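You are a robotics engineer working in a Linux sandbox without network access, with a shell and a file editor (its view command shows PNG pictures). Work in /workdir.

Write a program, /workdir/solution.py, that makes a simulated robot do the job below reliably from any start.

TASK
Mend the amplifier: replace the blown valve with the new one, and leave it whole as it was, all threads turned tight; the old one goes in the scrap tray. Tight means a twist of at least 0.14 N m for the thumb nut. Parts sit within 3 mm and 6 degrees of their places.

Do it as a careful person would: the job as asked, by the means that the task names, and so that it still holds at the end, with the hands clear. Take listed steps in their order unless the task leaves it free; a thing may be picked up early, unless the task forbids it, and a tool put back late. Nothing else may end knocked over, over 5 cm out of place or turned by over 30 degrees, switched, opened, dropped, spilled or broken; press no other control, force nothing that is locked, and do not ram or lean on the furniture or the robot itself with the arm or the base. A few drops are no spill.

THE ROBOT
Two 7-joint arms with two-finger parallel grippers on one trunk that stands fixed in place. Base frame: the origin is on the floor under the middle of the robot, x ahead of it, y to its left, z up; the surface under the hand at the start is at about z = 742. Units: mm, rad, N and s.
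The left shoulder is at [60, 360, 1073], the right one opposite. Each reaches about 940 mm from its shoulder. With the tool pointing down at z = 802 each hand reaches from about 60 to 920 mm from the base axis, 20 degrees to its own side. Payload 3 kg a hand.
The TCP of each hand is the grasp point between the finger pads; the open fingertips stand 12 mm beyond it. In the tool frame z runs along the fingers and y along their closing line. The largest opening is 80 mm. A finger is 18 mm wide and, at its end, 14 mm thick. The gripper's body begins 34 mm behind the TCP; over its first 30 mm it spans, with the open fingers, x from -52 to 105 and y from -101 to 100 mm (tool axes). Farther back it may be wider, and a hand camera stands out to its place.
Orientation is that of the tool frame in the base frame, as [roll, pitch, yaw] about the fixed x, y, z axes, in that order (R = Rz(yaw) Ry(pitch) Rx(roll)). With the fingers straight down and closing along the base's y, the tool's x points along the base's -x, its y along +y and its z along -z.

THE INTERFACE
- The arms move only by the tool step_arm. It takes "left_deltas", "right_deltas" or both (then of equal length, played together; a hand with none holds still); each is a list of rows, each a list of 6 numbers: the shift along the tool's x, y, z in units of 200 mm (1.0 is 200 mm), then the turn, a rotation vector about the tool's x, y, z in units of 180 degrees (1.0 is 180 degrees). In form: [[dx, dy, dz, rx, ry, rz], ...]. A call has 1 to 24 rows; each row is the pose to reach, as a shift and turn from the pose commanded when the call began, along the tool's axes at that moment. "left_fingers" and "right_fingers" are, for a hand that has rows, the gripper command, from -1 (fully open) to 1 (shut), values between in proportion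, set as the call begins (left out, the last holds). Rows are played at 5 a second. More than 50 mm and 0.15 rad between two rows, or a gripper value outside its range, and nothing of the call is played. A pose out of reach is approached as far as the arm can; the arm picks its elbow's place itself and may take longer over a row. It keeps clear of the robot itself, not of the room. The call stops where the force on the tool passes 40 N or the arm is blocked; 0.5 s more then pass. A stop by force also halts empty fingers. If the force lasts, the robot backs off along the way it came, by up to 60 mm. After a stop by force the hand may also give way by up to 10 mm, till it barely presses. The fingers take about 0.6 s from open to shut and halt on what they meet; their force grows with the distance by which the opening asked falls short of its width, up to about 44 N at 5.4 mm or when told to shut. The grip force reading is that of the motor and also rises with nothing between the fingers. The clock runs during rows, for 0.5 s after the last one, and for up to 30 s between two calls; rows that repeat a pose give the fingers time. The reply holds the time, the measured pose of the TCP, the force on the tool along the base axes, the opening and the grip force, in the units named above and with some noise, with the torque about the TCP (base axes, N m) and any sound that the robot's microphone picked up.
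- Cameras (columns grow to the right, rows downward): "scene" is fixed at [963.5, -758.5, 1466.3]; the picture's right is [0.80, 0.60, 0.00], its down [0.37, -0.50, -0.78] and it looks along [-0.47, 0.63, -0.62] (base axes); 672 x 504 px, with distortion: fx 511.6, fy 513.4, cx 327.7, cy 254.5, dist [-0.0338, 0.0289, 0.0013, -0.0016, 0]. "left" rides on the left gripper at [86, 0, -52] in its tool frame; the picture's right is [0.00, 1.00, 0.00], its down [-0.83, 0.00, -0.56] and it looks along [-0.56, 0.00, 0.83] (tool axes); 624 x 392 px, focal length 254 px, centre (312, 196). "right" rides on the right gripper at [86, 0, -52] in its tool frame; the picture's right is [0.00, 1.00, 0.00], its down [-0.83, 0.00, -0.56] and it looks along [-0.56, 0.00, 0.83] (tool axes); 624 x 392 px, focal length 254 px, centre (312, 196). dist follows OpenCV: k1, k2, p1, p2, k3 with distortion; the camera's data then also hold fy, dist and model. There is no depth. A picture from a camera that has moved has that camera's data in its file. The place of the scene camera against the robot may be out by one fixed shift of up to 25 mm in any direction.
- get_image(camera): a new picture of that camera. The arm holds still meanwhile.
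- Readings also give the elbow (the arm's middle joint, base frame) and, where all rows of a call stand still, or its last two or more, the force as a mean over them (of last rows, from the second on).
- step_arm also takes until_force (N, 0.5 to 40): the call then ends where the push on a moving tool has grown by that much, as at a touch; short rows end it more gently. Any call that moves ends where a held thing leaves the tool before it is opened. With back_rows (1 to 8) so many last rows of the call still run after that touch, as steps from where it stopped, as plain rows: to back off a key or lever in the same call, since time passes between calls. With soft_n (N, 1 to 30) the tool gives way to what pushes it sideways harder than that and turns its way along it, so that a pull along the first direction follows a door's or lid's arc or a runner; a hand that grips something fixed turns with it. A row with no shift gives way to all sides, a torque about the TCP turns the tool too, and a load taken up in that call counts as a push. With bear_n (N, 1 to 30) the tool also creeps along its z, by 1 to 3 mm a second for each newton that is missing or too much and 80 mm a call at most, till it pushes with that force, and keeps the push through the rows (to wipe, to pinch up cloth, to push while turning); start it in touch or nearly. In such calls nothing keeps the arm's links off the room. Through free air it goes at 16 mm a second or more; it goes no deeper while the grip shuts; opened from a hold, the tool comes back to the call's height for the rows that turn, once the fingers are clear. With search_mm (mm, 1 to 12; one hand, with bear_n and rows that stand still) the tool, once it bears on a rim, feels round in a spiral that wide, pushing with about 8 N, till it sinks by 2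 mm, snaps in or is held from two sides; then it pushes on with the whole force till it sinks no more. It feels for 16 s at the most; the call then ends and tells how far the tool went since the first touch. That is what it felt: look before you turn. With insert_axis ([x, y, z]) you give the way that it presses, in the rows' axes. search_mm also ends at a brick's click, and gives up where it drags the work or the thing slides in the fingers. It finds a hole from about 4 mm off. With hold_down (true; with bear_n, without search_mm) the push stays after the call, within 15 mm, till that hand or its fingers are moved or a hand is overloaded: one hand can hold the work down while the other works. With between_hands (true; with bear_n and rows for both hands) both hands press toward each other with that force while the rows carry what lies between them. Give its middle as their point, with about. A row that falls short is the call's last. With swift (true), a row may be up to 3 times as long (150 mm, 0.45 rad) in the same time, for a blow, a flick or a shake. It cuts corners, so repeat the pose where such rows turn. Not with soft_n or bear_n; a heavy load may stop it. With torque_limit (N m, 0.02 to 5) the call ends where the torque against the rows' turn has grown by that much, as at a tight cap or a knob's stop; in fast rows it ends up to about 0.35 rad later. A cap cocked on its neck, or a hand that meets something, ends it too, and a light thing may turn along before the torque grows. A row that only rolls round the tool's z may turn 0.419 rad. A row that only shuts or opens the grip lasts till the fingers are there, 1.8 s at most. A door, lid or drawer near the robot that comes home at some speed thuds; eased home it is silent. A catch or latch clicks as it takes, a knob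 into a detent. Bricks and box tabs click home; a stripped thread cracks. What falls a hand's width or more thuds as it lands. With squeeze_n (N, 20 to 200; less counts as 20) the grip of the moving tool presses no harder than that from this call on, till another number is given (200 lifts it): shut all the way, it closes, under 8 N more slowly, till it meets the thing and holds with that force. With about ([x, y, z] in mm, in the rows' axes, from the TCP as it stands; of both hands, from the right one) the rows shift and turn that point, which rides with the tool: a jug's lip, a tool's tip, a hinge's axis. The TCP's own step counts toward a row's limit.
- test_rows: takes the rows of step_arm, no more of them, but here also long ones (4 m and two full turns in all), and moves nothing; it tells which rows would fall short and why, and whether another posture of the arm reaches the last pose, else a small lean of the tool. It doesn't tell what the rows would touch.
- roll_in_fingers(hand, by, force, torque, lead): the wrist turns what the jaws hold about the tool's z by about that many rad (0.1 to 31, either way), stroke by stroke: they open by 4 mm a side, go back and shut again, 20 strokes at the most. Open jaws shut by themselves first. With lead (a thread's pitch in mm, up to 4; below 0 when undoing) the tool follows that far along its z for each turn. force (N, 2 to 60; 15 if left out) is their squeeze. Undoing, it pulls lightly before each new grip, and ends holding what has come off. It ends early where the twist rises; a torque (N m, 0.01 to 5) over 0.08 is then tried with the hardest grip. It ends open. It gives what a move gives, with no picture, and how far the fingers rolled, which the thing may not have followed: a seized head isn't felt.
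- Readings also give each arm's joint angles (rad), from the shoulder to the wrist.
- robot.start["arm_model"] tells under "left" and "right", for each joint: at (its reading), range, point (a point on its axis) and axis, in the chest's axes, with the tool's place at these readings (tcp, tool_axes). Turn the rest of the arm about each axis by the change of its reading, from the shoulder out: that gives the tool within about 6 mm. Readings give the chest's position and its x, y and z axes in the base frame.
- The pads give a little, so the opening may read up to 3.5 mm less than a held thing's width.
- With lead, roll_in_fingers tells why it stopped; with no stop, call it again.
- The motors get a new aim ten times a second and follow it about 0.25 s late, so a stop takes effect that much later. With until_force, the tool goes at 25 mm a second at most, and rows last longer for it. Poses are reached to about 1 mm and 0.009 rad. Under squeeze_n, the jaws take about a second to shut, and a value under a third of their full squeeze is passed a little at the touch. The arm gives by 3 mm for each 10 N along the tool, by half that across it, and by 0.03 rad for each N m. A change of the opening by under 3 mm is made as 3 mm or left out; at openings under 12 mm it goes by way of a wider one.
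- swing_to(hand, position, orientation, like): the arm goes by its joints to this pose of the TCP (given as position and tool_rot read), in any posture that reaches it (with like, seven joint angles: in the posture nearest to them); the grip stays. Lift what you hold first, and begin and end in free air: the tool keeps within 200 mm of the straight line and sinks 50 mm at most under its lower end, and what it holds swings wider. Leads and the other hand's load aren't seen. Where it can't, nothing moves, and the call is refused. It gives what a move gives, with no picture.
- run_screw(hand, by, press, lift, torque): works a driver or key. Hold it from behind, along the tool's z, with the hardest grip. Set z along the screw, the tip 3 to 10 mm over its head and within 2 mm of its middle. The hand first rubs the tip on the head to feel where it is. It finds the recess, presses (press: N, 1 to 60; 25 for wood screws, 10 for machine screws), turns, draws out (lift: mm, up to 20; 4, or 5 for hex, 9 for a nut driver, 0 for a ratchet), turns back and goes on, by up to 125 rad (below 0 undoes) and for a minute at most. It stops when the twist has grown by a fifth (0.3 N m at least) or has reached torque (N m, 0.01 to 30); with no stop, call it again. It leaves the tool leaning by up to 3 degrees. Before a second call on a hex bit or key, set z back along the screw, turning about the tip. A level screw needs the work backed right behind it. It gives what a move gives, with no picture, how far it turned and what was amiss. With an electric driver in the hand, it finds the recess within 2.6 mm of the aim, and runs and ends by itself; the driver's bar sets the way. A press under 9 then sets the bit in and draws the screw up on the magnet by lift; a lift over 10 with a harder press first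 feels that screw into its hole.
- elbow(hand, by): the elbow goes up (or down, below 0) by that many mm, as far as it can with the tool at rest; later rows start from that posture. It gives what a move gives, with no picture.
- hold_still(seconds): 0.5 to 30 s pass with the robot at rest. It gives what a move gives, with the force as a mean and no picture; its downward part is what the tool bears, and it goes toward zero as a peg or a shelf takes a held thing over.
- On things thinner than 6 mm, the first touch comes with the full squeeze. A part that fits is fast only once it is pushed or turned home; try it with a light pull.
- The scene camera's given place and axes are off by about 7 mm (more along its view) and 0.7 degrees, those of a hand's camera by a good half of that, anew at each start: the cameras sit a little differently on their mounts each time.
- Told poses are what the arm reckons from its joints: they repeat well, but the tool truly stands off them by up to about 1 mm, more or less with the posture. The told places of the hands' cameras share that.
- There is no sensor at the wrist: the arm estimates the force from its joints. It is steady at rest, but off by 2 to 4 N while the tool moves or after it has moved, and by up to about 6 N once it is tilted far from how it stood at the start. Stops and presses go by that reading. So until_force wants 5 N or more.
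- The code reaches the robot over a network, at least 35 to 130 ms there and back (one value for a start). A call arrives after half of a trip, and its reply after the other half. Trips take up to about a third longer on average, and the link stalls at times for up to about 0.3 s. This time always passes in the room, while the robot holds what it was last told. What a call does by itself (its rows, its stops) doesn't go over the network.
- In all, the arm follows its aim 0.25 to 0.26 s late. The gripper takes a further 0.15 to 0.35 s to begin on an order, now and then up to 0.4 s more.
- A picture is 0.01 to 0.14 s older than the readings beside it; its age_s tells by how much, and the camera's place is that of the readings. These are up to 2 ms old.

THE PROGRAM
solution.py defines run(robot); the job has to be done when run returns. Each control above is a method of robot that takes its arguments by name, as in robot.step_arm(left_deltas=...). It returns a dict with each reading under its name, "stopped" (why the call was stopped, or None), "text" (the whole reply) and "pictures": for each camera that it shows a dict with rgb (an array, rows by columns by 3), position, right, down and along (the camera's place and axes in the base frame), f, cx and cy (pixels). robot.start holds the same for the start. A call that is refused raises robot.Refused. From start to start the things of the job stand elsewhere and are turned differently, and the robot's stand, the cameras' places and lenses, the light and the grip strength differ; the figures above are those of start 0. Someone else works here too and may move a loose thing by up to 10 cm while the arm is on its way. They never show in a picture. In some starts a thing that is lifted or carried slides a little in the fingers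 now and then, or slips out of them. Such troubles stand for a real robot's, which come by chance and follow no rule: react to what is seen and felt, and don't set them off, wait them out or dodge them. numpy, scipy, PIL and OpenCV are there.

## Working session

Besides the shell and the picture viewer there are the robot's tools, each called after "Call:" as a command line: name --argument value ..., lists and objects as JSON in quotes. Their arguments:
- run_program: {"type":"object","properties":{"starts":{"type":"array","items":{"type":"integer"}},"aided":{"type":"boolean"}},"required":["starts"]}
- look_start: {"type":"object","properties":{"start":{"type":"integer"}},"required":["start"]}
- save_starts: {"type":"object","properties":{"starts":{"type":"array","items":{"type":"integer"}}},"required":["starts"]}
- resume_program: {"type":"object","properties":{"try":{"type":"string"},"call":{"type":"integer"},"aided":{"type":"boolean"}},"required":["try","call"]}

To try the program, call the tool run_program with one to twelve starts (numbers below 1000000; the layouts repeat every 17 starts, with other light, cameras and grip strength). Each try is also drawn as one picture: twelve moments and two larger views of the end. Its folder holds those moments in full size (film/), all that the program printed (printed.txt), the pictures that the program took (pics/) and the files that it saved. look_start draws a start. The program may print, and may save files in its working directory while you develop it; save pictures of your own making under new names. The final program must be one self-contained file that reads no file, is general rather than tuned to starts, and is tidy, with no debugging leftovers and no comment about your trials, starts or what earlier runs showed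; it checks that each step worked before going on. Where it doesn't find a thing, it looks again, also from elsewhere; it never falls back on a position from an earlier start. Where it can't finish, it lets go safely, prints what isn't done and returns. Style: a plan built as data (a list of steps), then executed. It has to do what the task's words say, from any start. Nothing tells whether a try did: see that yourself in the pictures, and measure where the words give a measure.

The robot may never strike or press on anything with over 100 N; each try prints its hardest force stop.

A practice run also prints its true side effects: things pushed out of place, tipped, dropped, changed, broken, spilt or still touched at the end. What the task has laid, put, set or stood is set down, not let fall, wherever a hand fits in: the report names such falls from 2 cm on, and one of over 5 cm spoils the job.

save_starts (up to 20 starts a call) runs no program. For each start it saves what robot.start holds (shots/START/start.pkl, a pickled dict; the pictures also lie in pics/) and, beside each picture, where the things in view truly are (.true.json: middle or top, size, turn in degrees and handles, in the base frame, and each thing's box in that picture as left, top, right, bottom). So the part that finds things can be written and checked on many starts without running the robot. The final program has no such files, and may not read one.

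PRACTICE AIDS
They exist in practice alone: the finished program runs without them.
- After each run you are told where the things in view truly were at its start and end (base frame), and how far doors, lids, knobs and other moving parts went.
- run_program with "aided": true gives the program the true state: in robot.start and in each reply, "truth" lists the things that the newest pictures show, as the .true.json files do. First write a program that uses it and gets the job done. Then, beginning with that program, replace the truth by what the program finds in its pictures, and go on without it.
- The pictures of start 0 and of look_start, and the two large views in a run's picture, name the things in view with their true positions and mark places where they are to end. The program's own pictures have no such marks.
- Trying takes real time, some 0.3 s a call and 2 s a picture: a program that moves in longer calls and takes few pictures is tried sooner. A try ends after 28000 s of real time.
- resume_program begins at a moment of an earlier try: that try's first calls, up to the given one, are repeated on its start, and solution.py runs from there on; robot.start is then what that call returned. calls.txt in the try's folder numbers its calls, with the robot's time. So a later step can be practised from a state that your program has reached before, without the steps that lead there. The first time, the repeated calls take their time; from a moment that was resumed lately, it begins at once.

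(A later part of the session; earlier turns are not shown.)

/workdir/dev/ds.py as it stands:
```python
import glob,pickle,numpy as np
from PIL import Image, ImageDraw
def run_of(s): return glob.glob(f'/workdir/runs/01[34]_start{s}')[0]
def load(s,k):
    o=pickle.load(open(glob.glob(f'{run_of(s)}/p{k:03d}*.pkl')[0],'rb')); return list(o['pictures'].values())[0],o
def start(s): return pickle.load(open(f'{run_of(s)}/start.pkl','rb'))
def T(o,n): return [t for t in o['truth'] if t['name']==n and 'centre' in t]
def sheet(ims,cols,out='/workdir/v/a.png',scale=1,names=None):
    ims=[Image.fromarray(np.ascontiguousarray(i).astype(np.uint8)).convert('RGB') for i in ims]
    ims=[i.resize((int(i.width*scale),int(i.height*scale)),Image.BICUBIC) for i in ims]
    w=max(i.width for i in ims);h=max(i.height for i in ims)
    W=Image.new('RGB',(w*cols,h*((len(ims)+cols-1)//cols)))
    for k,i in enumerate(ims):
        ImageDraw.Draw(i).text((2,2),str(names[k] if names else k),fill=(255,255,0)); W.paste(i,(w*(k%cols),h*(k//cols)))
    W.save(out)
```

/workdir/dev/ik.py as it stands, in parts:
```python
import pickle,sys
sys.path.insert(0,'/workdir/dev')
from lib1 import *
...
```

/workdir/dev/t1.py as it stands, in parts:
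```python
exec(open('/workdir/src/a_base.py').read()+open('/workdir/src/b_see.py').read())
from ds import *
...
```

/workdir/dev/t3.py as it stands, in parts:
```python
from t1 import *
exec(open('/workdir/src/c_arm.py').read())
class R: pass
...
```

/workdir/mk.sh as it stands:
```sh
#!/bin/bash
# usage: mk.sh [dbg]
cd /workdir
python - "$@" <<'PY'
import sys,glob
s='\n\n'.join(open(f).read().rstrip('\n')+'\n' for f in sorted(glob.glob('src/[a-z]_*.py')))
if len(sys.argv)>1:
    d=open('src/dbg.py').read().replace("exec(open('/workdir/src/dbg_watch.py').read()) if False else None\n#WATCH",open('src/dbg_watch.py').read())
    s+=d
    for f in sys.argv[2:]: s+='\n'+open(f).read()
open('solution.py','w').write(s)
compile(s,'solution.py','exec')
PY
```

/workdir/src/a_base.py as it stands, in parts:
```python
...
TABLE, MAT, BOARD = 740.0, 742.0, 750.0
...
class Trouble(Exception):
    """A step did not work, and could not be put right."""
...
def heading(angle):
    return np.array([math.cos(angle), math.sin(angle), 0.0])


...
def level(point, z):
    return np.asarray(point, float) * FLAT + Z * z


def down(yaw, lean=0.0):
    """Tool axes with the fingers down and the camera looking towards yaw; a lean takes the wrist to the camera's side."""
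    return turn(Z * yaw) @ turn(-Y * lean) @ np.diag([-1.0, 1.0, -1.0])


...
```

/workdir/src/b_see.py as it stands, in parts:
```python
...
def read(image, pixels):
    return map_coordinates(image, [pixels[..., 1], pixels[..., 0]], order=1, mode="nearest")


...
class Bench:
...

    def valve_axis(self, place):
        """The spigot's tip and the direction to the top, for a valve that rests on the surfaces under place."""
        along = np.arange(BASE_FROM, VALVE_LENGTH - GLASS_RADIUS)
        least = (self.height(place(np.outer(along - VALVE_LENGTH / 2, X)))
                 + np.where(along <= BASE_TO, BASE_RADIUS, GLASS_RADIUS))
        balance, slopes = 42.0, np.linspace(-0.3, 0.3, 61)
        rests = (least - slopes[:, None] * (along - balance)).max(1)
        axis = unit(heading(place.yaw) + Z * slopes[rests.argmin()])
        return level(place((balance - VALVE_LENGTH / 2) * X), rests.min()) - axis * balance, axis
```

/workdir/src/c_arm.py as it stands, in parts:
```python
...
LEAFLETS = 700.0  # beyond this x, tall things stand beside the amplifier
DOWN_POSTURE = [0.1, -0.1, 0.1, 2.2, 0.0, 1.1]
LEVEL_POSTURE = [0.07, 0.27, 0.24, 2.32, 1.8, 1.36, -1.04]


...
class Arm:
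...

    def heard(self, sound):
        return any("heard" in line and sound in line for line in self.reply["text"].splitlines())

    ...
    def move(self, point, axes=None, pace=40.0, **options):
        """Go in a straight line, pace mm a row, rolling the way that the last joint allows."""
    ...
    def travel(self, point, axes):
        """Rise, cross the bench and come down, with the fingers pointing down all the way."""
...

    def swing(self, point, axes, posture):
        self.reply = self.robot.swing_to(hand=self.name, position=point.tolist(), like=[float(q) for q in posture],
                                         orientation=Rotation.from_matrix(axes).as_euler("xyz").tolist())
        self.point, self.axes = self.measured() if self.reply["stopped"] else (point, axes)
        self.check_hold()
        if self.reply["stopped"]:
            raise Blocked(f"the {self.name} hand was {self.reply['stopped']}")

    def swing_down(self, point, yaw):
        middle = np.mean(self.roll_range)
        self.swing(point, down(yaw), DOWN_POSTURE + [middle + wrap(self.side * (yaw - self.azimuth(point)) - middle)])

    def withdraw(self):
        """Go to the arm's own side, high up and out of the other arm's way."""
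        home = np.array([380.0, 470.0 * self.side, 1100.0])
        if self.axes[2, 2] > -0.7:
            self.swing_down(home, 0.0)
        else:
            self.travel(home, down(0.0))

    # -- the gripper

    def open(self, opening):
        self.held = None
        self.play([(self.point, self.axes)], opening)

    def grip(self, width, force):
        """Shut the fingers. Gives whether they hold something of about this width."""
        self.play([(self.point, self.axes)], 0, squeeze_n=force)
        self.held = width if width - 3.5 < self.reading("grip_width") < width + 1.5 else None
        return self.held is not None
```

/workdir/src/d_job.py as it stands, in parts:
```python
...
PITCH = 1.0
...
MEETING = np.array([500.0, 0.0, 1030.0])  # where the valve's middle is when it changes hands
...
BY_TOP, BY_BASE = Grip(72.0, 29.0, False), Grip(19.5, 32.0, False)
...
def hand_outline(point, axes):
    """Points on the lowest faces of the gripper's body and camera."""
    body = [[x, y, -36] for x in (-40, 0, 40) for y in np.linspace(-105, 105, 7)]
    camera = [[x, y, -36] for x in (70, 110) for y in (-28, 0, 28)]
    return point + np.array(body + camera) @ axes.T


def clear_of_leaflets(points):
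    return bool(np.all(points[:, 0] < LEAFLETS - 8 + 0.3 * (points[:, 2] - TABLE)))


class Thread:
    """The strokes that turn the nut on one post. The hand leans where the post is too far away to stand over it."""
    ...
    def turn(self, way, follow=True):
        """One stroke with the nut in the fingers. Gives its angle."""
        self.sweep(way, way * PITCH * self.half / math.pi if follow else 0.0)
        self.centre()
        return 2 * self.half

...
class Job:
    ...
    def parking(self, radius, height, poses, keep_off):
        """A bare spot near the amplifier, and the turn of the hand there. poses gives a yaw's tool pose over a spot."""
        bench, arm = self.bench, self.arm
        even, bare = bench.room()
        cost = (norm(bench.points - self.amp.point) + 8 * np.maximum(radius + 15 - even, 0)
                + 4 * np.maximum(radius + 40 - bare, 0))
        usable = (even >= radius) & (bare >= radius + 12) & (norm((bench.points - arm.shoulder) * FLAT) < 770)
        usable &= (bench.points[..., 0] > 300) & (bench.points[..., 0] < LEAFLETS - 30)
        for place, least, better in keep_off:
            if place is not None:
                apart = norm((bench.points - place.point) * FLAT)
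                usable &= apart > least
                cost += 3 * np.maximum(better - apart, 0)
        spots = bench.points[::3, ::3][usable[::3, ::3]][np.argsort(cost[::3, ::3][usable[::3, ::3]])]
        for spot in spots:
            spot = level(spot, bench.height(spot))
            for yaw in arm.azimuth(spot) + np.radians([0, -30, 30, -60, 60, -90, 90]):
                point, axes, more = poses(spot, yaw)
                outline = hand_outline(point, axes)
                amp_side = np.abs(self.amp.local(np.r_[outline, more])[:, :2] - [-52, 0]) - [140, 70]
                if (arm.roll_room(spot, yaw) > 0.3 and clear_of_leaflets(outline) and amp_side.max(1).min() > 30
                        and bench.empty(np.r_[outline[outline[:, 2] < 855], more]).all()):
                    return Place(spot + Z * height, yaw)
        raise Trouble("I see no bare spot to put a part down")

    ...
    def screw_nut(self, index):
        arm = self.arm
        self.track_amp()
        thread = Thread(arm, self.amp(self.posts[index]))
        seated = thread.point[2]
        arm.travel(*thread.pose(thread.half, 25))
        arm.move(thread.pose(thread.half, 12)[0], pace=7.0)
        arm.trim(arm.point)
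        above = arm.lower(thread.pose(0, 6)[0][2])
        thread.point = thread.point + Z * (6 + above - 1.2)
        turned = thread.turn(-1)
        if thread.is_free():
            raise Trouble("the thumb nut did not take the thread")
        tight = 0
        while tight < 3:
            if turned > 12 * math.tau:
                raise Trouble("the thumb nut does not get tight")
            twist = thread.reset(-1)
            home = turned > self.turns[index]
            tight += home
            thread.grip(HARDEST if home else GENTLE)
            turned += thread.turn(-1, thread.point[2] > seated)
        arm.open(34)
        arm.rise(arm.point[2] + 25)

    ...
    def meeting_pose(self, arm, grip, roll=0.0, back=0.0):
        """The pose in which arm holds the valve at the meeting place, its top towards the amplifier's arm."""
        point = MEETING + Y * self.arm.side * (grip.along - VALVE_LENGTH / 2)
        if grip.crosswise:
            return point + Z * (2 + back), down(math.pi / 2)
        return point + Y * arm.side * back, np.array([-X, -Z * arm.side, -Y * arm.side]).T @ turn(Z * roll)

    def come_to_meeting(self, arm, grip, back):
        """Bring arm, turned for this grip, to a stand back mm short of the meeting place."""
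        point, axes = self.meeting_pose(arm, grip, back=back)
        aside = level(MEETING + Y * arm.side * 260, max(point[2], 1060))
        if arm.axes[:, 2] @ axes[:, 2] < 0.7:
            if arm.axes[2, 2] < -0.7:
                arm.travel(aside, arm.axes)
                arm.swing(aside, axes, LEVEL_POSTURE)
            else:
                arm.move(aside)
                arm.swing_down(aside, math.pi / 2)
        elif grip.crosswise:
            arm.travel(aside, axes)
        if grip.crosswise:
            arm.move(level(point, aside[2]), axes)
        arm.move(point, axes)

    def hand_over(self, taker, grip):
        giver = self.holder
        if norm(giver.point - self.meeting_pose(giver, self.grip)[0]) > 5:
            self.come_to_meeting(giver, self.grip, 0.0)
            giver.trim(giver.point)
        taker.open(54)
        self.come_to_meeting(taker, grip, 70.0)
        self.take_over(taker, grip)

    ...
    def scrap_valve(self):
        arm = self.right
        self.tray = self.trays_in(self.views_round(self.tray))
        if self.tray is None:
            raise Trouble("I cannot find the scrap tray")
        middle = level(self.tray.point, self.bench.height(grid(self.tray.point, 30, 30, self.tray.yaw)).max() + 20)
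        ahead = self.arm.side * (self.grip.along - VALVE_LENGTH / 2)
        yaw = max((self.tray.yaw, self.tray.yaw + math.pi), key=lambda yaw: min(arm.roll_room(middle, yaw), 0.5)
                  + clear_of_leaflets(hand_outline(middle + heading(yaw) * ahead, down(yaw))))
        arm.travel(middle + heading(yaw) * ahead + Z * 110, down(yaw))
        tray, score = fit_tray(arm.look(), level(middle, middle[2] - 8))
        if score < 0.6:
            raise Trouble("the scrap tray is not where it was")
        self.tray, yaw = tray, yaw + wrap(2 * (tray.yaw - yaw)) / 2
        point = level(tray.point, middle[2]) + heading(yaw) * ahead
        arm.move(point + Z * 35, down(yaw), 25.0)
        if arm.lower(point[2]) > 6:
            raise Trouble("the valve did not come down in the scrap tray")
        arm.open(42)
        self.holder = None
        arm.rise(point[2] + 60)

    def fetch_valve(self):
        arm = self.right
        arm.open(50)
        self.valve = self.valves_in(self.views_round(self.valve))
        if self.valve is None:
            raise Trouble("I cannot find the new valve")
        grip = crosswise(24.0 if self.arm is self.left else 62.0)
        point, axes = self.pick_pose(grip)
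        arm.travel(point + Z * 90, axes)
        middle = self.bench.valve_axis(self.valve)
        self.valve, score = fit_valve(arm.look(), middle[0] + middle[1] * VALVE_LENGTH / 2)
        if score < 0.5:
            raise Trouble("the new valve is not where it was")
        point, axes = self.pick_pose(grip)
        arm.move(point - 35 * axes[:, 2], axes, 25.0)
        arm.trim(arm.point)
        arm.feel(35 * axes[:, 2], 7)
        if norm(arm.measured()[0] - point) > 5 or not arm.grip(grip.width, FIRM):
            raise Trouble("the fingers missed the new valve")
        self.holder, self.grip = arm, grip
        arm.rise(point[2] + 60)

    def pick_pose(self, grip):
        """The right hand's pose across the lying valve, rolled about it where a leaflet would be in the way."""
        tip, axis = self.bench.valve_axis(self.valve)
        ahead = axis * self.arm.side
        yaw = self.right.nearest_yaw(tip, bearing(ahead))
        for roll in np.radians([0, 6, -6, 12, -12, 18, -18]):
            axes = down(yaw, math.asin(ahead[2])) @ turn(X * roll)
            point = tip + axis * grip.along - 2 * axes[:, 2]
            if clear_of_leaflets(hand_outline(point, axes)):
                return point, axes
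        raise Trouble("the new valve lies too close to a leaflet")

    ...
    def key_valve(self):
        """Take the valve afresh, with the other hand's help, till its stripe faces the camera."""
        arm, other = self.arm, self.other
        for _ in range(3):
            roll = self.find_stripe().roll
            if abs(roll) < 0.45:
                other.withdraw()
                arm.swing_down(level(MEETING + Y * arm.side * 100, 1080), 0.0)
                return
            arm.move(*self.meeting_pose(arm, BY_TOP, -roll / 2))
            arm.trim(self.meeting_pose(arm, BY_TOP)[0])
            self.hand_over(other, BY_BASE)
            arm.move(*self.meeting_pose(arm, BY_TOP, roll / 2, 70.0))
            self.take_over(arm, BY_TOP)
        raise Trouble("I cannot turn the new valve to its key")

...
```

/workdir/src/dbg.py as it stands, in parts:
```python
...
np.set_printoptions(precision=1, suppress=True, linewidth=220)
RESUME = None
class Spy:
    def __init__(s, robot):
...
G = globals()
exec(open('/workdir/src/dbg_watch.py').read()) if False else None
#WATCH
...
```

```bash
cd /workdir && python - <<'EOF'
def sub(p,pairs):
    s=open(p).read()
    for a,b in pairs:
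        assert s.count(a)==1,(a,s.count(a))
        s=s.replace(a,b)
    open(p,'w').write(s)
open('dev/ed.py','w').write('''def sub(p,pairs):
    s=open(p).read()
    for a,b in pairs:
        assert s.count(a)==1,(a,s.count(a))
        s=s.replace(a,b)
    open(p,'w').write(s)
def between(p,a,b,new):
    s=open(p).read(); i=s.index(a); j=s.index(b,i+1) if b else len(s)
    open(p,'w').write(s[:i]+new+s[j:])
''')
EOF
python - <<'EOF'
import sys; sys.path.insert(0,'/workdir/dev')
from ed import *
import os; os.chdir('/workdir')
between('src/c_arm.py','    def swing(self','    # -- the gripper','''    def withdraw(self):
        """Go to the arm's own side, high up and out of the other arm's way."""
        home = np.array([380.0, 470.0 * self.side, 1100.0])
        if self.points_down():
            self.travel(home, down(0.0))
        else:
            self.move(home, down(0.0))

''')
sub('src/c_arm.py',[('''DOWN_POSTURE = [0.1, -0.1, 0.1, 2.2, 0.0, 1.1]
LEVEL_POSTURE = [0.07, 0.27, 0.24, 2.32, 1.8, 1.36, -1.04]
''',''),
('''    def heard(self''','''    def points_down(self):
        return self.axes[2, 2] < -0.7

    def heard(self''')])
between('src/d_job.py','    def come_to_meeting','    def hand_over','''    def come_to_meeting(self, arm, grip, back):
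        """Bring arm, turned for this grip, to a stand back mm short of the meeting place."""
        point, axes = self.meeting_pose(arm, grip, back=back)
        aside = level(MEETING + Y * arm.side * 220, max(point[2], 1060))
        if arm.points_down():
            arm.travel(aside, axes if grip.crosswise else down(0.0))
            arm.move(aside, axes)
        elif grip.crosswise:
            arm.move(aside)
            arm.move(aside, down(0.0))
            arm.move(aside, axes)
        if grip.crosswise:
            arm.move(level(point, aside[2]))
        arm.move(point, axes)

''')
sub('src/d_job.py',[('''                arm.swing_down(level(MEETING + Y * arm.side * 100, 1080), 0.0)
''','''                arm.move(*self.meeting_pose(arm, BY_TOP))
                arm.move(level(MEETING + Y * arm.side * 100, 1080), down(0.0))
'''),
('''def clear_of_leaflets(points):
    return bool(np.all(points[:, 0] < LEAFLETS - 8 + 0.3 * (points[:, 2] - TABLE)))


''',''),
('and clear_of_leaflets(outline) and','and bench.before_leaflets(outline) and'),
('+ clear_of_leaflets(hand_outline(middle','+ self.bench.before_leaflets(hand_outline(middle'),
('if clear_of_leaflets(hand_outline(point, axes)):','if self.bench.before_leaflets(hand_outline(point, axes)):'),
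('arm.travel(middle + heading(yaw) * ahead + Z * 110, down(yaw))','arm.travel(middle + Z * 160, down(yaw))'),
('arm.travel(point + Z * 90, axes)','arm.travel(point - 35 * axes[:, 0] + Z * 100, axes)'),
('''            raise Trouble("the thumb nut did not take the thread")
''','''            raise Trouble("the thumb nut did not take the thread")
        thread.point[2] = seated + (self.turns[index] - turned) * PITCH / math.tau
'''),
])
sub('src/b_see.py',[('''    def valve_axis(self''','''    def before_leaflets(self, points):
        """Whether the points keep clear of the leaflets, which lean back from just behind the mat."""
        back = self.mat.point[0] + np.abs(turn(Z * self.mat.yaw)[0, :2]) @ self.mat.half
        return bool(np.all(points[:, 0] < back + 0.45 * (points[:, 2] - TABLE)))

    def valve_axis(self''')])
sub('src/dbg.py',[('''RESUME = None
''','''LOG = open('log.txt', 'w', buffering=1)
_print = print
def print(*a, **k):
    _print(*a, **k, file=LOG)
    if str(a[0]).startswith(('Stopped', 'The amp')): _print(str(a[0])[:150])
''')])
EOF
./mk.sh dbg; cat > dev/lg.sh <<'EOF'
#!/bin/bash
# lg.sh RUN pattern : grep the logs of a run
for d in $(ls -d /workdir/runs/$1_start* | sort -V); do echo "== $(basename $d)"; grep -E "$2" $d/log.txt | sed -e 's/ cage \[.*//' | cut -c1-${3:-210}; done
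EOF
chmod +x dev/lg.sh
```

```text
(no output)
```

Call:
run_program --starts '[0,1,2,3,4,5,6,7,16]' --aided true

```text
start 0: the program ran to its end; ended at 404 s after 236 calls; force stops 0; side effects: none; picture: runs/017_start0/film.png
truly, at the start (base frame, mm): valve amplifier middle [765.0, 165.0, 817.0], turned -59.0 degrees; valve cage middle [798.0, 124.0, 856.0], turned -59.0 degrees; new valve middle [465.0, -335.0, 765.0], turned -154.0 degrees; thumb nut middle [766.0, 177.0, 893.0], turned -59.0 degrees; thumb nut middle [830.0, 71.0, 893.0], turned -59.0 degrees; blown valve middle [798.0, 124.0, 842.0], turned -59.0 degrees; scrap tray top [523.0, -465.0, 754.0], turned 107.0 degrees; finger guard middle [566.0, 229.0, 755.0], turned -90.0 degrees; plywood job board middle [469.0, -378.0, 754.0], turned -94.0 degrees; guard rest middle [567.0, 230.0, 747.0], turned -90.0 degrees; polish bottle middle [370.0, -80.0, 792.0], turned -90.0 degrees; tailpiece middle [457.0, 155.0, 747.0], turned -90.0 degrees; scrap tray middle [523.0, -465.0, 762.0], turned 107.0 degrees; pickup ring middle [447.0, 221.0, 744.0], turned -90.0 degrees; pickup ring middle [447.0, 297.0, 744.0], turned -90.0 degrees; leaflet middle [799.0, -380.0, 873.0], turned -90.0 degrees
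truly, at the end (base frame, mm): valve amplifier middle [765.0, 164.0, 817.0], turned -59.0 degrees; valve cage middle [797.0, 123.0, 856.0], turned -59.0 degrees; new valve middle [465.0, -335.0, 765.0], turned -154.0 degrees; thumb nut middle [765.0, 177.0, 899.0], turned -47.0 degrees; thumb nut middle [639.0, 37.0, 746.0], turned -34.0 degrees; blown valve middle [797.0, 123.0, 842.0], turned -59.0 degrees; scrap tray top [523.0, -465.0, 754.0], turned 107.0 degrees; finger guard middle [566.0, 229.0, 755.0], turned -90.0 degrees; guard rest middle [567.0, 230.0, 747.0], turned -90.0 degrees; orange duster middle [520.0, -18.0, 762.0], its own corners [[569.0, 14.0, 741.0], [595.0, -58.0, 743.0], [475.0, 12.0, 771.0], [455.0, 55.0, 741.0]], 20% lying open; tailpiece middle [457.0, 155.0, 747.0], turned -90.0 degrees; scrap tray middle [523.0, -465.0, 762.0], turned 107.0 degrees; pickup ring middle [447.0, 221.0, 744.0], turned -90.0 degrees; plywood job board middle [469.0, -378.0, 754.0], turned -94.0 degrees; pickup ring middle [447.0, 297.0, 744.0], turned -90.0 degrees
Stopped: the left hand lost what it held. Not done: unscrew the near thumb nut; put the near thumb nut aside; lift the cage off; put the cage aside; p

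start 1: the program ran to its end; ended at 796 s after 507 calls; force stops 0; side effects: none; picture: runs/017_start1/film.png
truly, at the start (base frame, mm): valve amplifier middle [756.0, 161.0, 817.0], turned -78.0 degrees; valve cage middle [774.0, 111.0, 856.0], turned -78.0 degrees; new valve middle [523.0, -326.0, 765.0], turned -88.0 degrees; thumb nut middle [761.0, 172.0, 893.0], turned -78.0 degrees; thumb nut middle [786.0, 51.0, 893.0], turned -78.0 degrees; blown valve middle [774.0, 111.0, 842.0], turned -78.0 degrees; scrap tray top [410.0, -284.0, 754.0], turned 31.0 degrees; leaflet middle [799.0, -280.0, 873.0], turned -90.0 degrees; plywood job board middle [437.0, -282.0, 754.0], turned -95.0 degrees; orange duster middle [520.0, 82.0, 762.0], its own corners [[569.0, 114.0, 741.0], [595.0, 42.0, 743.0], [475.0, 112.0, 771.0], [455.0, 155.0, 741.0]], 20% lying open; scrap tray middle [410.0, -284.0, 762.0], turned 31.0 degrees; tailpiece middle [457.0, 255.0, 747.0], turned -90.0 degrees; pick tin middle [378.0, 95.0, 770.0], turned -90.0 degrees; finger guard middle [566.0, 328.0, 755.0], turned -90.0 degrees; polish bottle middle [370.0, 20.0, 792.0], turned -90.0 degrees; pickup ring middle [447.0, 321.0, 744.0], turned -90.0 degrees
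truly, at the end (base frame, mm): valve amplifier middle [756.0, 161.0, 817.0], turned -78.0 degrees; valve cage middle [773.0, 110.0, 856.0], turned -79.0 degrees; new valve middle [773.0, 111.0, 842.0], turned -78.0 degrees; thumb nut middle [785.0, 50.0, 899.0], turned 154.0 degrees; blown valve middle [410.0, -278.0, 769.0], turned 112.0 degrees; scrap tray top [410.0, -284.0, 754.0], turned 31.0 degrees; orange duster middle [520.0, 82.0, 762.0], its own corners [[569.0, 114.0, 741.0], [595.0, 42.0, 743.0], [475.0, 112.0, 771.0], [455.0, 155.0, 741.0]], 20% lying open; leaflet middle [799.0, -280.0, 873.0], turned -90.0 degrees; finger guard middle [566.0, 328.0, 755.0], turned -90.0 degrees; guard rest middle [567.0, 330.0, 747.0], turned -90.0 degrees; scrap tray middle [410.0, -284.0, 762.0], turned 31.0 degrees; plywood job board middle [437.0, -282.0, 754.0], turned -95.0 degrees; maple caddy middle [435.0, -658.0, 753.0], turned -90.0 degrees; tailpiece middle [457.0, 255.0, 747.0], turned -90.0 degrees; pick tin middle [378.0, 95.0, 770.0], turned -90.0 degrees; polish bottle middle [370.0, 20.0, 792.0], turned -90.0 degrees
Stopped: row 1 steps farther than a row can; nothing moved. Not done: screw the far thumb nut tight; take the hands clear.

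start 2: the program ran to its end; ended at 643 s after 444 calls; force stops 0; side effects: cage nut is still touched; picture: runs/017_start2/film.png
truly, at the start (base frame, mm): valve amplifier middle [754.0, 33.0, 817.0], turned -125.0 degrees; valve cage middle [730.0, -13.0, 856.0], turned -125.0 degrees; new valve middle [419.0, -395.0, 765.0], turned -30.0 degrees; thumb nut middle [765.0, 38.0, 893.0], turned -125.0 degrees; thumb nut middle [695.0, -64.0, 893.0], turned -125.0 degrees; blown valve middle [730.0, -13.0, 842.0], turned -125.0 degrees; scrap tray top [575.0, -537.0, 752.0], turned -9.0 degrees; finger guard middle [566.0, 128.0, 755.0], turned -90.0 degrees; guard rest middle [567.0, 130.0, 747.0], turned -90.0 degrees; polish bottle middle [370.0, -180.0, 792.0], turned -90.0 degrees; pickup ring middle [447.0, 197.0, 744.0], turned -90.0 degrees; pickup ring middle [447.0, 121.0, 744.0], turned -90.0 degrees; tailpiece middle [457.0, 55.0, 747.0], turned -90.0 degrees; fret oil bottle middle [301.0, -180.0, 783.0], turned -90.0 degrees; orange duster middle [520.0, -118.0, 762.0], its own corners [[569.0, -86.0, 741.0], [595.0, -158.0, 743.0], [475.0, -88.0, 771.0], [455.0, -45.0, 741.0]], 20% lying open; pick tin middle [378.0, -105.0, 770.0], turned -90.0 degrees
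truly, at the end (base frame, mm): valve amplifier middle [754.0, 33.0, 817.0], turned -125.0 degrees; valve cage middle [730.0, -13.0, 856.0], turned -124.0 degrees; new valve middle [729.0, -13.0, 842.0], turned -124.0 degrees; thumb nut middle [586.0, 27.0, 746.0], turned -122.0 degrees; thumb nut middle [694.0, -64.0, 899.0], turned -40.0 degrees; blown valve middle [588.0, -534.0, 767.0], turned 64.0 degrees; scrap tray top [575.0, -537.0, 752.0], turned -9.0 degrees; orange duster middle [520.0, -117.0, 760.0], its own corners [[569.0, -86.0, 741.0], [595.0, -158.0, 743.0], [472.0, -87.0, 771.0], [453.0, -47.0, 741.0]], 20% lying open; finger guard middle [566.0, 128.0, 755.0], turned -90.0 degrees; guard rest middle [567.0, 130.0, 747.0], turned -90.0 degrees; tailpiece middle [457.0, 55.0, 747.0], turned -90.0 degrees; pick tin middle [378.0, -105.0, 770.0], turned -90.0 degrees; pickup ring middle [447.0, 121.0, 744.0], turned -90.0 degrees; plywood job board middle [455.0, -475.0, 754.0], turned -91.0 degrees; polish bottle middle [370.0, -180.0, 792.0], turned -90.0 degrees; pickup ring middle [447.0, 197.0, 744.0], turned -90.0 degrees
Stopped: row 1 steps farther than a row can; nothing moved. Not done: screw the near thumb nut tight; pick up the far thumb nut; screw the far thumb n

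start 3: the program ran to its end; ended at 466 s after 305 calls; force stops 0; side effects: none; picture: runs/017_start3/film.png
truly, at the start (base frame, mm): valve amplifier middle [793.0, 145.0, 817.0], turned -116.0 degrees; valve cage middle [777.0, 95.0, 856.0], turned -116.0 degrees; new valve middle [416.0, -618.0, 762.0], turned -40.0 degrees; thumb nut middle [804.0, 151.0, 893.0], turned -116.0 degrees; thumb nut middle [751.0, 39.0, 893.0], turned -116.0 degrees; blown valve middle [777.0, 95.0, 842.0], turned -116.0 degrees; scrap tray top [461.0, -254.0, 754.0], turned -2.0 degrees; scrap tray middle [461.0, -254.0, 762.0], turned -2.0 degrees; leaflet middle [799.0, -380.0, 873.0], turned -90.0 degrees; plywood job board middle [422.0, -378.0, 754.0], turned -90.0 degrees; finger guard middle [566.0, 228.0, 755.0], turned -90.0 degrees; guard rest middle [567.0, 230.0, 747.0], turned -90.0 degrees; polish bottle middle [370.0, -80.0, 792.0], turned -90.0 degrees; pickup ring middle [447.0, 221.0, 744.0], turned -90.0 degrees; pickup ring middle [447.0, 297.0, 744.0], turned -90.0 degrees; tailpiece middle [457.0, 155.0, 747.0], turned -90.0 degrees
truly, at the end (base frame, mm): valve amplifier middle [794.0, 144.0, 817.0], turned -115.0 degrees; valve cage middle [657.0, 270.0, 788.0], turned -8.0 degrees; new valve middle [416.0, -618.0, 762.0], turned -40.0 degrees; thumb nut middle [622.0, 99.0, 746.0], turned -169.0 degrees; thumb nut middle [612.0, -73.0, 746.0], turned -122.0 degrees; blown valve middle [465.0, -254.0, 769.0], turned -84.0 degrees; scrap tray top [461.0, -254.0, 754.0], turned -2.0 degrees; maple caddy middle [435.0, -758.0, 753.0], turned -90.0 degrees; plywood job board middle [422.0, -378.0, 754.0], turned -90.0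 degrees; finger guard middle [566.0, 228.0, 755.0], turned -90.0 degrees; pickup ring middle [447.0, 221.0, 744.0], turned -90.0 degrees; guard rest middle [567.0, 230.0, 747.0], turned -90.0 degrees; pickup ring middle [447.0, 297.0, 744.0], turned -90.0 degrees; tailpiece middle [457.0, 155.0, 747.0], turned -90.0 degrees; covered pickup middle [335.0, 221.0, 753.0], turned -90.0 degrees; bridge middle [335.0, 160.0, 746.0], turned -90.0 degrees
Stopped: the fingers missed the new valve. Not done: pick up the new valve; take the new valve by its top; turn the new valve to its key; push the new

start 4: the program ran to its end; ended at 711 s after 439 calls; force stops 0; side effects: cage nut is still touched; picture: runs/017_start4/film.png
truly, at the start (base frame, mm): valve amplifier middle [785.0, 164.0, 817.0], turned -80.0 degrees; valve cage middle [801.0, 114.0, 856.0], turned -80.0 degrees; new valve middle [432.0, -194.0, 765.0], turned 53.0 degrees; thumb nut middle [790.0, 175.0, 893.0], turned -80.0 degrees; thumb nut middle [812.0, 53.0, 893.0], turned -80.0 degrees; blown valve middle [801.0, 114.0, 842.0], turned -80.0 degrees; scrap tray top [498.0, -317.0, 754.0], turned -147.0 degrees; finger guard middle [566.0, 329.0, 755.0], turned -90.0 degrees; guard rest middle [567.0, 330.0, 747.0], turned -90.0 degrees; pickup ring middle [447.0, 321.0, 744.0], turned -90.0 degrees; tailpiece middle [457.0, 255.0, 747.0], turned -90.0 degrees; pickup ring middle [447.0, 397.0, 744.0], turned -90.0 degrees; orange duster middle [520.0, 82.0, 762.0], its own corners [[569.0, 114.0, 741.0], [595.0, 42.0, 743.0], [475.0, 112.0, 771.0], [455.0, 155.0, 741.0]], 20% lying open; covered pickup middle [335.0, 321.0, 753.0], turned -90.0 degrees; scrap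 tray middle [498.0, -317.0, 762.0], turned -147.0 degrees; leaflet middle [799.0, -280.0, 873.0], turned -90.0 degrees
truly, at the end (base frame, mm): valve amplifier middle [783.0, 163.0, 817.0], turned -81.0 degrees; valve cage middle [798.0, 113.0, 856.0], turned -80.0 degrees; new valve middle [798.0, 113.0, 842.0], turned -80.0 degrees; thumb nut middle [788.0, 174.0, 899.0], turned -85.0 degrees; thumb nut middle [656.0, 116.0, 746.0], turned 6.0 degrees; blown valve middle [499.0, -312.0, 769.0], turned 117.0 degrees; scrap tray top [498.0, -317.0, 754.0], turned -147.0 degrees; finger guard middle [566.0, 329.0, 755.0], turned -90.0 degrees; guard rest middle [567.0, 330.0, 747.0], turned -90.0 degrees; orange duster middle [520.0, 82.0, 762.0], its own corners [[569.0, 114.0, 741.0], [595.0, 42.0, 743.0], [475.0, 112.0, 771.0], [455.0, 155.0, 741.0]], 20% lying open; tailpiece middle [457.0, 255.0, 747.0], turned -90.0 degrees; scrap tray middle [498.0, -317.0, 762.0], turned -147.0 degrees; plywood job board middle [406.0, -289.0, 754.0], turned -86.0 degrees; maple caddy middle [435.0, -658.0, 753.0], turned -90.0 degrees; pickup ring middle [447.0, 321.0, 744.0], turned -90.0 degrees; pick tin middle [378.0, 95.0, 770.0], turned -90.0 degrees
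Stopped: row 1 steps farther than a row can; nothing moved. Not done: screw the near thumb nut tight; pick up the far thumb nut; screw the far thumb n

start 5: the program ran to its end; ended at 33 s after 35 calls; force stops 0; side effects: none; picture: runs/017_start5/film.png
truly, at the start (base frame, mm): valve amplifier middle [747.0, 50.0, 817.0], turned -111.0 degrees; valve cage middle [735.0, -1.0, 856.0], turned -111.0 degrees; new valve middle [627.0, -413.0, 758.0], turned -179.0 degrees; thumb nut middle [758.0, 57.0, 893.0], turned -111.0 degrees; thumb nut middle [712.0, -58.0, 893.0], turned -111.0 degrees; blown valve middle [735.0, -1.0, 842.0], turned -111.0 degrees; scrap tray top [376.0, -387.0, 754.0], turned 40.0 degrees; plywood job board middle [455.0, -382.0, 754.0], turned -99.0 degrees; scrap tray middle [376.0, -387.0, 762.0], turned 40.0 degrees; tailpiece middle [457.0, 155.0, 747.0], turned -90.0 degrees; polish bottle middle [370.0, -80.0, 792.0], turned -90.0 degrees; finger guard middle [566.0, 229.0, 755.0], turned -90.0 degrees; leaflet middle [799.0, -380.0, 873.0], turned -90.0 degrees; pickup ring middle [447.0, 221.0, 744.0], turned -90.0 degrees; guard rest middle [567.0, 230.0, 747.0], turned -90.0 degrees; orange duster middle [520.0, -18.0, 762.0], its own corners [[569.0, 14.0, 741.0], [595.0, -58.0, 743.0], [475.0, 12.0, 771.0], [455.0, 55.0, 741.0]], 20% lying open
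truly, at the end (base frame, mm): valve amplifier middle [747.0, 50.0, 817.0], turned -111.0 degrees; valve cage middle [735.0, -1.0, 856.0], turned -111.0 degrees; new valve middle [627.0, -413.0, 758.0], turned -179.0 degrees; thumb nut middle [758.0, 57.0, 893.0], turned -111.0 degrees; thumb nut middle [712.0, -58.0, 893.0], turned -111.0 degrees; blown valve middle [735.0, -1.0, 842.0], turned -111.0 degrees; scrap tray top [376.0, -387.0, 754.0], turned 40.0 degrees; orange duster middle [520.0, -18.0, 762.0], its own corners [[569.0, 14.0, 741.0], [595.0, -58.0, 743.0], [475.0, 12.0, 771.0], [455.0, 55.0, 741.0]], 20% lying open; scrap tray middle [376.0, -387.0, 762.0], turned 40.0 degrees; finger guard middle [566.0, 229.0, 755.0], turned -90.0 degrees; plywood job board middle [455.0, -382.0, 754.0], turned -99.0 degrees; guard rest middle [567.0, 230.0, 747.0], turned -90.0 degrees; tailpiece middle [457.0, 155.0, 747.0], turned -90.0 degrees; leaflet middle [799.0, -380.0, 873.0], turned -90.0 degrees; pick tin middle [378.0, -5.0, 770.0], turned -90.0 degrees; polish bottle middle [370.0, -80.0, 792.0], turned -90.0 degrees
Stopped: the pictures of the amplifier do not agree. Not done: measure the amplifier; unscrew the far thumb nut; put the far thumb nut aside; unscrew

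start 6: the program ran to its end; ended at 941 s after 586 calls; force stops 0; side effects: none; picture: runs/017_start6/film.png
truly, at the start (base frame, mm): valve amplifier middle [760.0, 212.0, 817.0], turned -82.0 degrees; valve cage middle [774.0, 161.0, 856.0], turned -82.0 degrees; new valve middle [582.0, -348.0, 762.0], turned 77.0 degrees; thumb nut middle [765.0, 223.0, 893.0], turned -82.0 degrees; thumb nut middle [782.0, 100.0, 893.0], turned -82.0 degrees; blown valve middle [774.0, 161.0, 842.0], turned -82.0 degrees; scrap tray top [524.0, -178.0, 754.0], turned -21.0 degrees; finger guard middle [616.0, 278.0, 755.0], turned -90.0 degrees; scrap tray middle [524.0, -178.0, 762.0], turned -21.0 degrees; guard rest middle [617.0, 280.0, 747.0], turned -90.0 degrees; pickup ring middle [497.0, 271.0, 744.0], turned -90.0 degrees; pickup ring middle [497.0, 347.0, 744.0], turned -90.0 degrees; tailpiece middle [507.0, 205.0, 747.0], turned -90.0 degrees; polish bottle middle [420.0, -30.0, 792.0], turned -90.0 degrees; plywood job board middle [461.0, -317.0, 754.0], turned -90.0 degrees; fret oil bottle middle [351.0, -30.0, 783.0], turned -90.0 degrees
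truly, at the end (base frame, mm): valve amplifier middle [760.0, 212.0, 817.0], turned -83.0 degrees; valve cage middle [773.0, 162.0, 856.0], turned -83.0 degrees; new valve middle [773.0, 161.0, 842.0], turned -83.0 degrees; thumb nut middle [765.0, 222.0, 893.0], turned -44.0 degrees; thumb nut middle [781.0, 99.0, 893.0], turned -47.0 degrees; blown valve middle [521.0, -180.0, 769.0], turned -116.0 degrees; scrap tray top [524.0, -178.0, 754.0], turned -21.0 degrees; plywood job board middle [461.0, -317.0, 754.0], turned -90.0 degrees; pickup ring middle [497.0, 347.0, 744.0], turned -90.0 degrees; covered pickup middle [385.0, 271.0, 753.0], turned -90.0 degrees; pickup ring middle [497.0, 271.0, 744.0], turned -90.0 degrees; bridge middle [385.0, 210.0, 746.0], turned -90.0 degrees; maple caddy middle [485.0, -708.0, 753.0], turned -90.0 degrees
The amplifier is mended.

start 7: the program ran to its end; ended at 751 s after 472 calls; force stops 0; side effects: none; picture: runs/017_start7/film.png
truly, at the start (base frame, mm): valve amplifier middle [786.0, -107.0, 817.0], turned -107.0 degrees; valve cage middle [778.0, -159.0, 856.0], turned -107.0 degrees; new valve middle [373.0, -698.0, 765.0], turned 114.0 degrees; thumb nut middle [796.0, -99.0, 893.0], turned -107.0 degrees; thumb nut middle [760.0, -218.0, 893.0], turned -107.0 degrees; blown valve middle [778.0, -159.0, 842.0], turned -107.0 degrees; scrap tray top [485.0, -553.0, 754.0], turned 176.0 degrees; tailpiece middle [457.0, -45.0, 747.0], turned -90.0 degrees; finger guard middle [566.0, 29.0, 755.0], turned -90.0 degrees; pickup ring middle [447.0, 21.0, 744.0], turned -90.0 degrees; guard rest middle [567.0, 30.0, 747.0], turned -90.0 degrees; pickup ring middle [447.0, 97.0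, 744.0], turned -90.0 degrees; covered pickup middle [335.0, 21.0, 753.0], turned -90.0 degrees; bridge middle [335.0, -40.0, 746.0], turned -90.0 degrees; pick tin middle [378.0, -205.0, 770.0], turned -90.0 degrees; orange duster middle [520.0, -218.0, 762.0], its own corners [[569.0, -186.0, 741.0], [595.0, -258.0, 743.0], [475.0, -188.0, 771.0], [455.0, -145.0, 741.0]], 20% lying open
truly, at the end (base frame, mm): valve amplifier middle [786.0, -107.0, 817.0], turned -107.0 degrees; valve cage middle [777.0, -159.0, 856.0], turned -108.0 degrees; new valve middle [777.0, -159.0, 842.0], turned -108.0 degrees; thumb nut middle [621.0, -162.0, 746.0], turned 171.0 degrees; thumb nut middle [759.0, -218.0, 899.0], turned -171.0 degrees; blown valve middle [490.0, -560.0, 769.0], turned 79.0 degrees; scrap tray top [485.0, -553.0, 754.0], turned 176.0 degrees; orange duster middle [520.0, -218.0, 762.0], its own corners [[569.0, -186.0, 741.0], [595.0, -258.0, 743.0], [475.0, -188.0, 771.0], [455.0, -145.0, 741.0]], 20% lying open; finger guard middle [566.0, 29.0, 755.0], turned -90.0 degrees; guard rest middle [567.0, 30.0, 747.0], turned -90.0 degrees; leaflet middle [799.0, -580.0, 873.0], turned -90.0 degrees; tailpiece middle [457.0, -45.0, 747.0], turned -90.0 degrees; pick tin middle [378.0, -205.0, 770.0], turned -90.0 degrees; polish bottle middle [370.0, -280.0, 792.0], turned -90.0 degrees; pickup ring middle [447.0, 21.0, 744.0], turned -90.0 degrees
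Stopped: row 1 steps farther than a row can; nothing moved. Not done: screw the near thumb nut tight; pick up the far thumb nut; screw the far thumb n

start 16: the program ran to its end; ended at 717 s after 448 calls; force stops 0; side effects: valve cage is still touched; picture: runs/017_start16/film.png
truly, at the start (base frame, mm): valve amplifier middle [815.0, 308.0, 817.0], turned -44.0 degrees; valve cage middle [858.0, 277.0, 856.0], turned -44.0 degrees; new valve middle [438.0, -82.0, 765.0], turned -119.0 degrees; thumb nut middle [813.0, 320.0, 893.0], turned -44.0 degrees; thumb nut middle [902.0, 235.0, 893.0], turned -44.0 degrees; blown valve middle [858.0, 277.0, 842.0], turned -44.0 degrees; scrap tray top [412.0, -253.0, 754.0], turned 83.0 degrees; leaflet middle [849.0, -230.0, 873.0], turned -90.0 degrees; pickup ring middle [497.0, 447.0, 744.0], turned -90.0 degrees; finger guard middle [616.0, 379.0, 755.0], turned -90.0 degrees; pickup ring middle [497.0, 371.0, 744.0], turned -90.0 degrees; guard rest middle [617.0, 380.0, 747.0], turned -90.0 degrees; plywood job board middle [486.0, -235.0, 754.0], turned -84.0 degrees
truly, at the end (base frame, mm): valve amplifier middle [815.0, 308.0, 817.0], turned -44.0 degrees; valve cage middle [860.0, 277.0, 864.0], turned -43.0 degrees; thumb nut middle [667.0, 217.0, 746.0], turned -92.0 degrees; blown valve middle [406.0, -246.0, 769.0], turned 166.0 degrees; scrap tray top [412.0, -253.0, 754.0], turned 83.0 degrees; orange duster middle [569.0, 133.0, 760.0], its own corners [[619.0, 165.0, 741.0], [645.0, 93.0, 742.0], [520.0, 162.0, 770.0], [503.0, 202.0, 741.0]], 19% lying open; tailpiece middle [507.0, 305.0, 747.0], turned -90.0 degrees; maple caddy middle [485.0, -608.0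, 753.0], turned -90.0 degrees; pickup ring middle [497.0, 371.0, 744.0], turned -90.0 degrees; scrap tray middle [412.0, -253.0, 762.0], turned 83.0 degrees; pickup ring middle [497.0, 447.0, 744.0], turned -90.0 degrees; plywood job board middle [486.0, -235.0, 754.0], turned -84.0 degrees
Stopped: the cage's strap missed the posts. Not done: put the cage back; pick up the near thumb nut; screw the near thumb nut tight; pick up the far t
```

```bash
cd /workdir; for s in 0 1 3 5 16; do echo "=== $s"; grep -B7 -A2 '!!' runs/017_start$s/log.txt | sed -e 's/ cage \[.*//' | cut -c1-220; done; dev/lg.sh 017 "heard|STOP|NOTE"
```

```text
=== 0
    [146 p10] feel: touched l [638.1  36.5 755.8] d[0.6 0.5 0. ] F[-0.4, -0.6, 1.7] w20.4/25.0
    [146 p10] lower: 0.5 l [638.1  36.5 755.8] d[0.6 0.5 0. ] F[-0.4, -0.6, 1.7] w20.4/25.0
4 unscrew the near thumb nut (call 148, pic 10, t 267.5)
    [153 p11] follow: <[796.1 123.    0. ] -59.5> truth [([764.0, 164.0, 817.0], -59.0, 0)]
    [232 p11] is_free: True [765.4 176.3 901.7] l [766.3 177.  910.7] d[ 0.9  0.7 -1. ] F[-0.1, -1.3, -0.3] w20.4/24.8
      [233] STOP stopped in row 3 (left hand): the held thing left the tool; the commanded pose is now the measured one
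      [233] NOTE stopped in row 3 (left hand): the held thing left the tool; the commanded pose is now the measured one
   !! Dropped the left hand lost what it held | check_hold:631 < play:621 < rise:668 < unscrew_nut:936 < wrapped:1375
      l [766.  176.7 930.9] d[0. 0. 0.] F[-0.2, -0.5, -0.9] w14.9/0.0 [0.374, 0.716, -0.161, 1.386, 0.126, 1.052, 1.243]
      r [ 379.1 -470.3 1099.5] d[-0.9 -0.3 -0.5] F[-1.0, 0.1, -1.0] w79.9/0.0 [-0.103, -0.707, -0.197, 2.632, -0.143, 1.21, -0.201]
=== 1
    [467 p24] reset: 0.23 [760.4 171.9 895.1]
19 pick up the far thumb nut (call 471, pic 24, t 754.4)
    [477 p25] fit_nut: (<[611.6 153.  753. ] 0.0>, 0.99) truth [([612.0, 153.0, 746.0], -97.0, 0)]
20 screw the far thumb nut tight (call 484, pic 25, t 772.8)
    [489 p26] follow: <[772.4 110.6   0. ] -78.4> truth [([756.0, 161.0, 817.0], -78.0, 0)]
    [499 p26] feel: touched l [784.7  49.9 907.8] d[-0.2 -0.3  0. ] F[2.8, -0.5, 2.8] w20.5/21.0
    [499 p26] lower: -0.7 l [784.7  49.9 907.8] d[-0.2 -0.3  0. ] F[2.8, -0.5, 2.8] w20.5/21.0
   !! Refused row 1 steps farther than a row can; nothing moved | _answer:53 < call:67 < call:1313 < play:611 < sweep:762 < reset:786
      l [785.2  51.4 907.3] d[0.3 1.5 1.1] F[-0.4, -1.0, 1.4] w33.5/0.1 [0.218, 1.042, 0.363, 0.909, -0.333, 1.237, -1.196]
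      r [ 380.  -470.  1099.9] d[ 0.   0.  -0.1] F[-0.5, -0.3, -0.5] w50.2/0.1 [-0.19, -0.698, -0.122, 2.634, -0.087, 1.199, -0.253]
=== 3
    [287 p15] feel: touched r [ 445.1 -253.1  771.5] d[ 0.4 -0.2  0. ] F[1.8, 2.9, 3.7] w30.8/23.6
    [287 p15] lower: 1.5 r [ 445.1 -253.1  771.5] d[ 0.4 -0.2  0. ] F[1.8, 2.9, 3.7] w30.8/23.6
11 pick up the new valve (call 289, pic 15, t 448.7)
    [295 p16] fit_valve: (<[ 416.8 -617.9  763. ] 48.0>, 0.86) truth [([416.0, -618.0, 762.0], -40.0, 81)] old [([465.0, -254.0, 769.0], -84.0, 92)]
    [295 p16] fit_valve: (<[ 419.9 -614.6  763. ] 226.0>, 0.75) truth [([416.0, -618.0, 762.0], -40.0, 81)] old [([465.0, -254.0, 769.0], -84.0, 92)]
    [299 p17] fit_valve: (<[ 419.1 -614.7  763.1] 50.0>, 0.79) truth [([416.0, -618.0, 762.0], -40.0, 81)] old [([465.0, -254.0, 769.0], -84.0, 92)]
    [302 p17] feel: touched r [ 404.5 -632.9  780.1] d[0.7 0.  0.1] F[1.2, 2.1, 4.2] w49.6/0.1
   !! Trouble the fingers missed the new valve | fetch_valve:1165 < wrapped:1375
      l [ 499.8  247.3 1030. ] d[-0.2  0.   0.1] F[1.1, -1.4, 0.9] w50.2/0.0 [0.154, 0.131, -0.396, 2.428, 1.398, 1.742, -1.0]
      r [ 404.5 -632.9  780.1] d[0.7 0.  0.1] F[1.2, 2.1, 4.2] w49.6/0.1 [-0.058, 0.424, -0.538, 2.482, 1.007, 0.466, -2.372]
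=== 5
    [12 p4] fit_tray: (<[ 373.6 -387.6  762. ] 40.0>, 0.98) truth [([376.0, -387.0, 762.0], 40.0, 0)]
    [12 p4] fit_valve: (<[ 618.8 -413.1  763. ] 272.0>, 0.85) truth [([627.0, -413.0, 758.0], -179.0, 92)] old [([735.0, -1.0, 842.0], -111.0, 0)]
    [12 p4] fit_valve: (<[ 637.6 -388.4  763. ] 0.0>, 0.56) truth [([627.0, -413.0, 758.0], -179.0, 92)] old [([735.0, -1.0, 842.0], -111.0, 0)]
    [12 p4] fit_valve: (<[ 639.3 -441.6  763. ] -8.0>, 0.49) truth [([627.0, -413.0, 758.0], -179.0, 92)] old [([735.0, -1.0, 842.0], -111.0, 0)]
    [12 p4] fit_valve: (<[ 369.5 -514.3  763. ] 72.0>, 0.41) truth [([627.0, -413.0, 758.0], -179.0, 92)] old [([735.0, -1.0, 842.0], -111.0, 0)]
1 measure the amplifier (call 13, pic 4, t 13.0)
    [27 p8] fit_amp: <[734.2  -1.4   0. ] -111.9> rms 0.83 n [10, 12, 12] truth [([735.0, -1.0, 856.0], -111.0, 0)]
   !! Trouble the pictures of the amplifier do not agree | measure_amp:877 < wrapped:1375
      l [ 733.7   -2.  1000.1] d[-0.5 -0.6  0.1] F[-0.4, -1.1, 0.2] w79.9/0.0 [0.398, 0.813, 0.164, 1.037, -0.126, 1.302, 0.168]
      r [ 379.3 -469.3 1100.1] d[-0.7  0.7  0.1] F[1.3, 0.4, 0.5] w79.9/0.0 [-0.152, -0.7, -0.155, 2.63, -0.108, 1.208, -0.232]
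=== 16
    [414 p21] fit_cage: (<[639.8 504.8 836. ] 103.5>, 0.84) truth [([640.0, 504.0, 788.0], -76.0, 0)]
    [424 p21] grip: True l [639.8 504.8 824.7] d[ 0.4  0.2 -1.2] F[0.1, 0.7, 0.1] w45.5/28.3
16 put the cage back (call 426, pic 21, t 687.2)
    [431 p22] follow: <[857.9 278.2   0. ] -43.4> truth [([815.0, 308.0, 817.0], -44.0, 0)]
    [443 p22] feel: touched l [858.4 278.4 901.2] d[0.5 0.2 0. ] F[-1.0, -0.8, 0.1] w45.5/29.1
    [445 p22] feel: touched l [858.3 278.4 901.3] d[0.4 0.2 0. ] F[-2.3, 0.5, -1.0] w45.5/28.5
    [445 p22] lower: 8.3 l [858.3 278.4 901.3] d[0.4 0.2 0. ] F[-2.3, 0.5, -1.0] w45.5/28.5
   !! Trouble the cage's strap missed the posts | refit_cage:1058 < wrapped:1375
      l [858.3 278.4 901.3] d[0.4 0.2 0. ] F[-2.3, 0.5, -1.0] w45.5/28.5 [0.168, 1.148, -0.166, 0.689, 0.159, 1.309, -0.702]
      r [ 378.7 -469.7 1099. ] d[-1.3  0.3 -1. ] F[0.4, -0.5, 0.3] w50.4/0.0 [0.11, -0.744, -0.379, 2.625, -0.269, 1.241, -0.087]
== 017_start0
      [233] STOP stopped in row 3 (left hand): the held thing left the tool; the commanded pose is now the measured one
      [233] NOTE stopped in row 3 (left hand): the held thing left the tool; the commanded pose is now the measured one
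== 017_start1
      [241] heard: pop
      [328] heard: snap
== 017_start2
      [249] heard: pop
      [358] heard: snap
== 017_start3
      [248] heard: pop
== 017_start4
      [263] heard: pop
      [366] heard: snap
== 017_start5
== 017_start6
      [237] heard: pop
      [330] heard: snap
== 017_start7
      [243] heard: pop
      [395] heard: snap
== 017_start16
      [303] heard: pop
      [404] heard: snap
```

```bash
cd /workdir && ls runs/017_start3/pics | tail -12; cat runs/017_start3/pics/$(ls runs/017_start3/pics | grep json | tail -1) | head -c 600; echo; cat > dev/L.py <<'EOF'
import glob,pickle,json,sys,os,re
for f in sorted(glob.glob('/workdir/src/[a-z]_*.py')): exec(compile(open(f).read(),f,'exec'))
from ds import sheet,T
from PIL import Image
np.set_printoptions(precision=2,suppress=True,linewidth=200)
def rd(run,s): return glob.glob(f'/workdir/runs/{int(run):03d}_start{s}')[0]
def pic(run,s,k):
    d=rd(run,s); o=pickle.load(open(f'{d}/m{k:03d}.pkl','rb')); (c,p),=o['pictures'].items()
    fs=sorted(f for f in glob.glob(d+'/pics/*.png') if not os.path.basename(f).startswith('000_'))
    p['rgb']=np.array(Image.open(fs[k-1]).convert('RGB')); assert c in fs[k-1]; return p,o
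def npics(run,s): return len(glob.glob(rd(run,s)+'/m*.pkl'))
def show(items,cols=3,scale=.8,gam=.8):
    sheet([255*(pic(*i)[0]['rgb']/255.)**gam for i in items],cols,scale=scale,names=items)
if __name__=='__main__':
    show([tuple(int(x) for x in a.split(':')) for a in sys.argv[3:]],int(sys.argv[1]),float(sys.argv[2]))
EOF
cd dev && python L.py 3 0.85 17:3:17 17:3:19 17:3:20 17:5:5 17:5:6 17:5:7 17:5:8 17:16:22 17:16:23
```

```text
328_right.json
328_right.png
338_right.json
338_right.png
343_right.json
343_right.png
347_left.json
347_left.png
348_right.json
348_right.png
349_scene.json
349_scene.png
{"position": [716.3, 367.8, 1736.8], "right": [-0.965, 0.2623, 0.0], "down": [0.2347, 0.8633, -0.4468], "along": [-0.1172, -0.4311, -0.8947], "f": 512.8, "cx": 327.7, "cy": 254.5, "fy": 514.6, "dist": [-0.0338, 0.0289, 0.0013, -0.0016, 0], "model": "radial", "age_s": 0.09}
```

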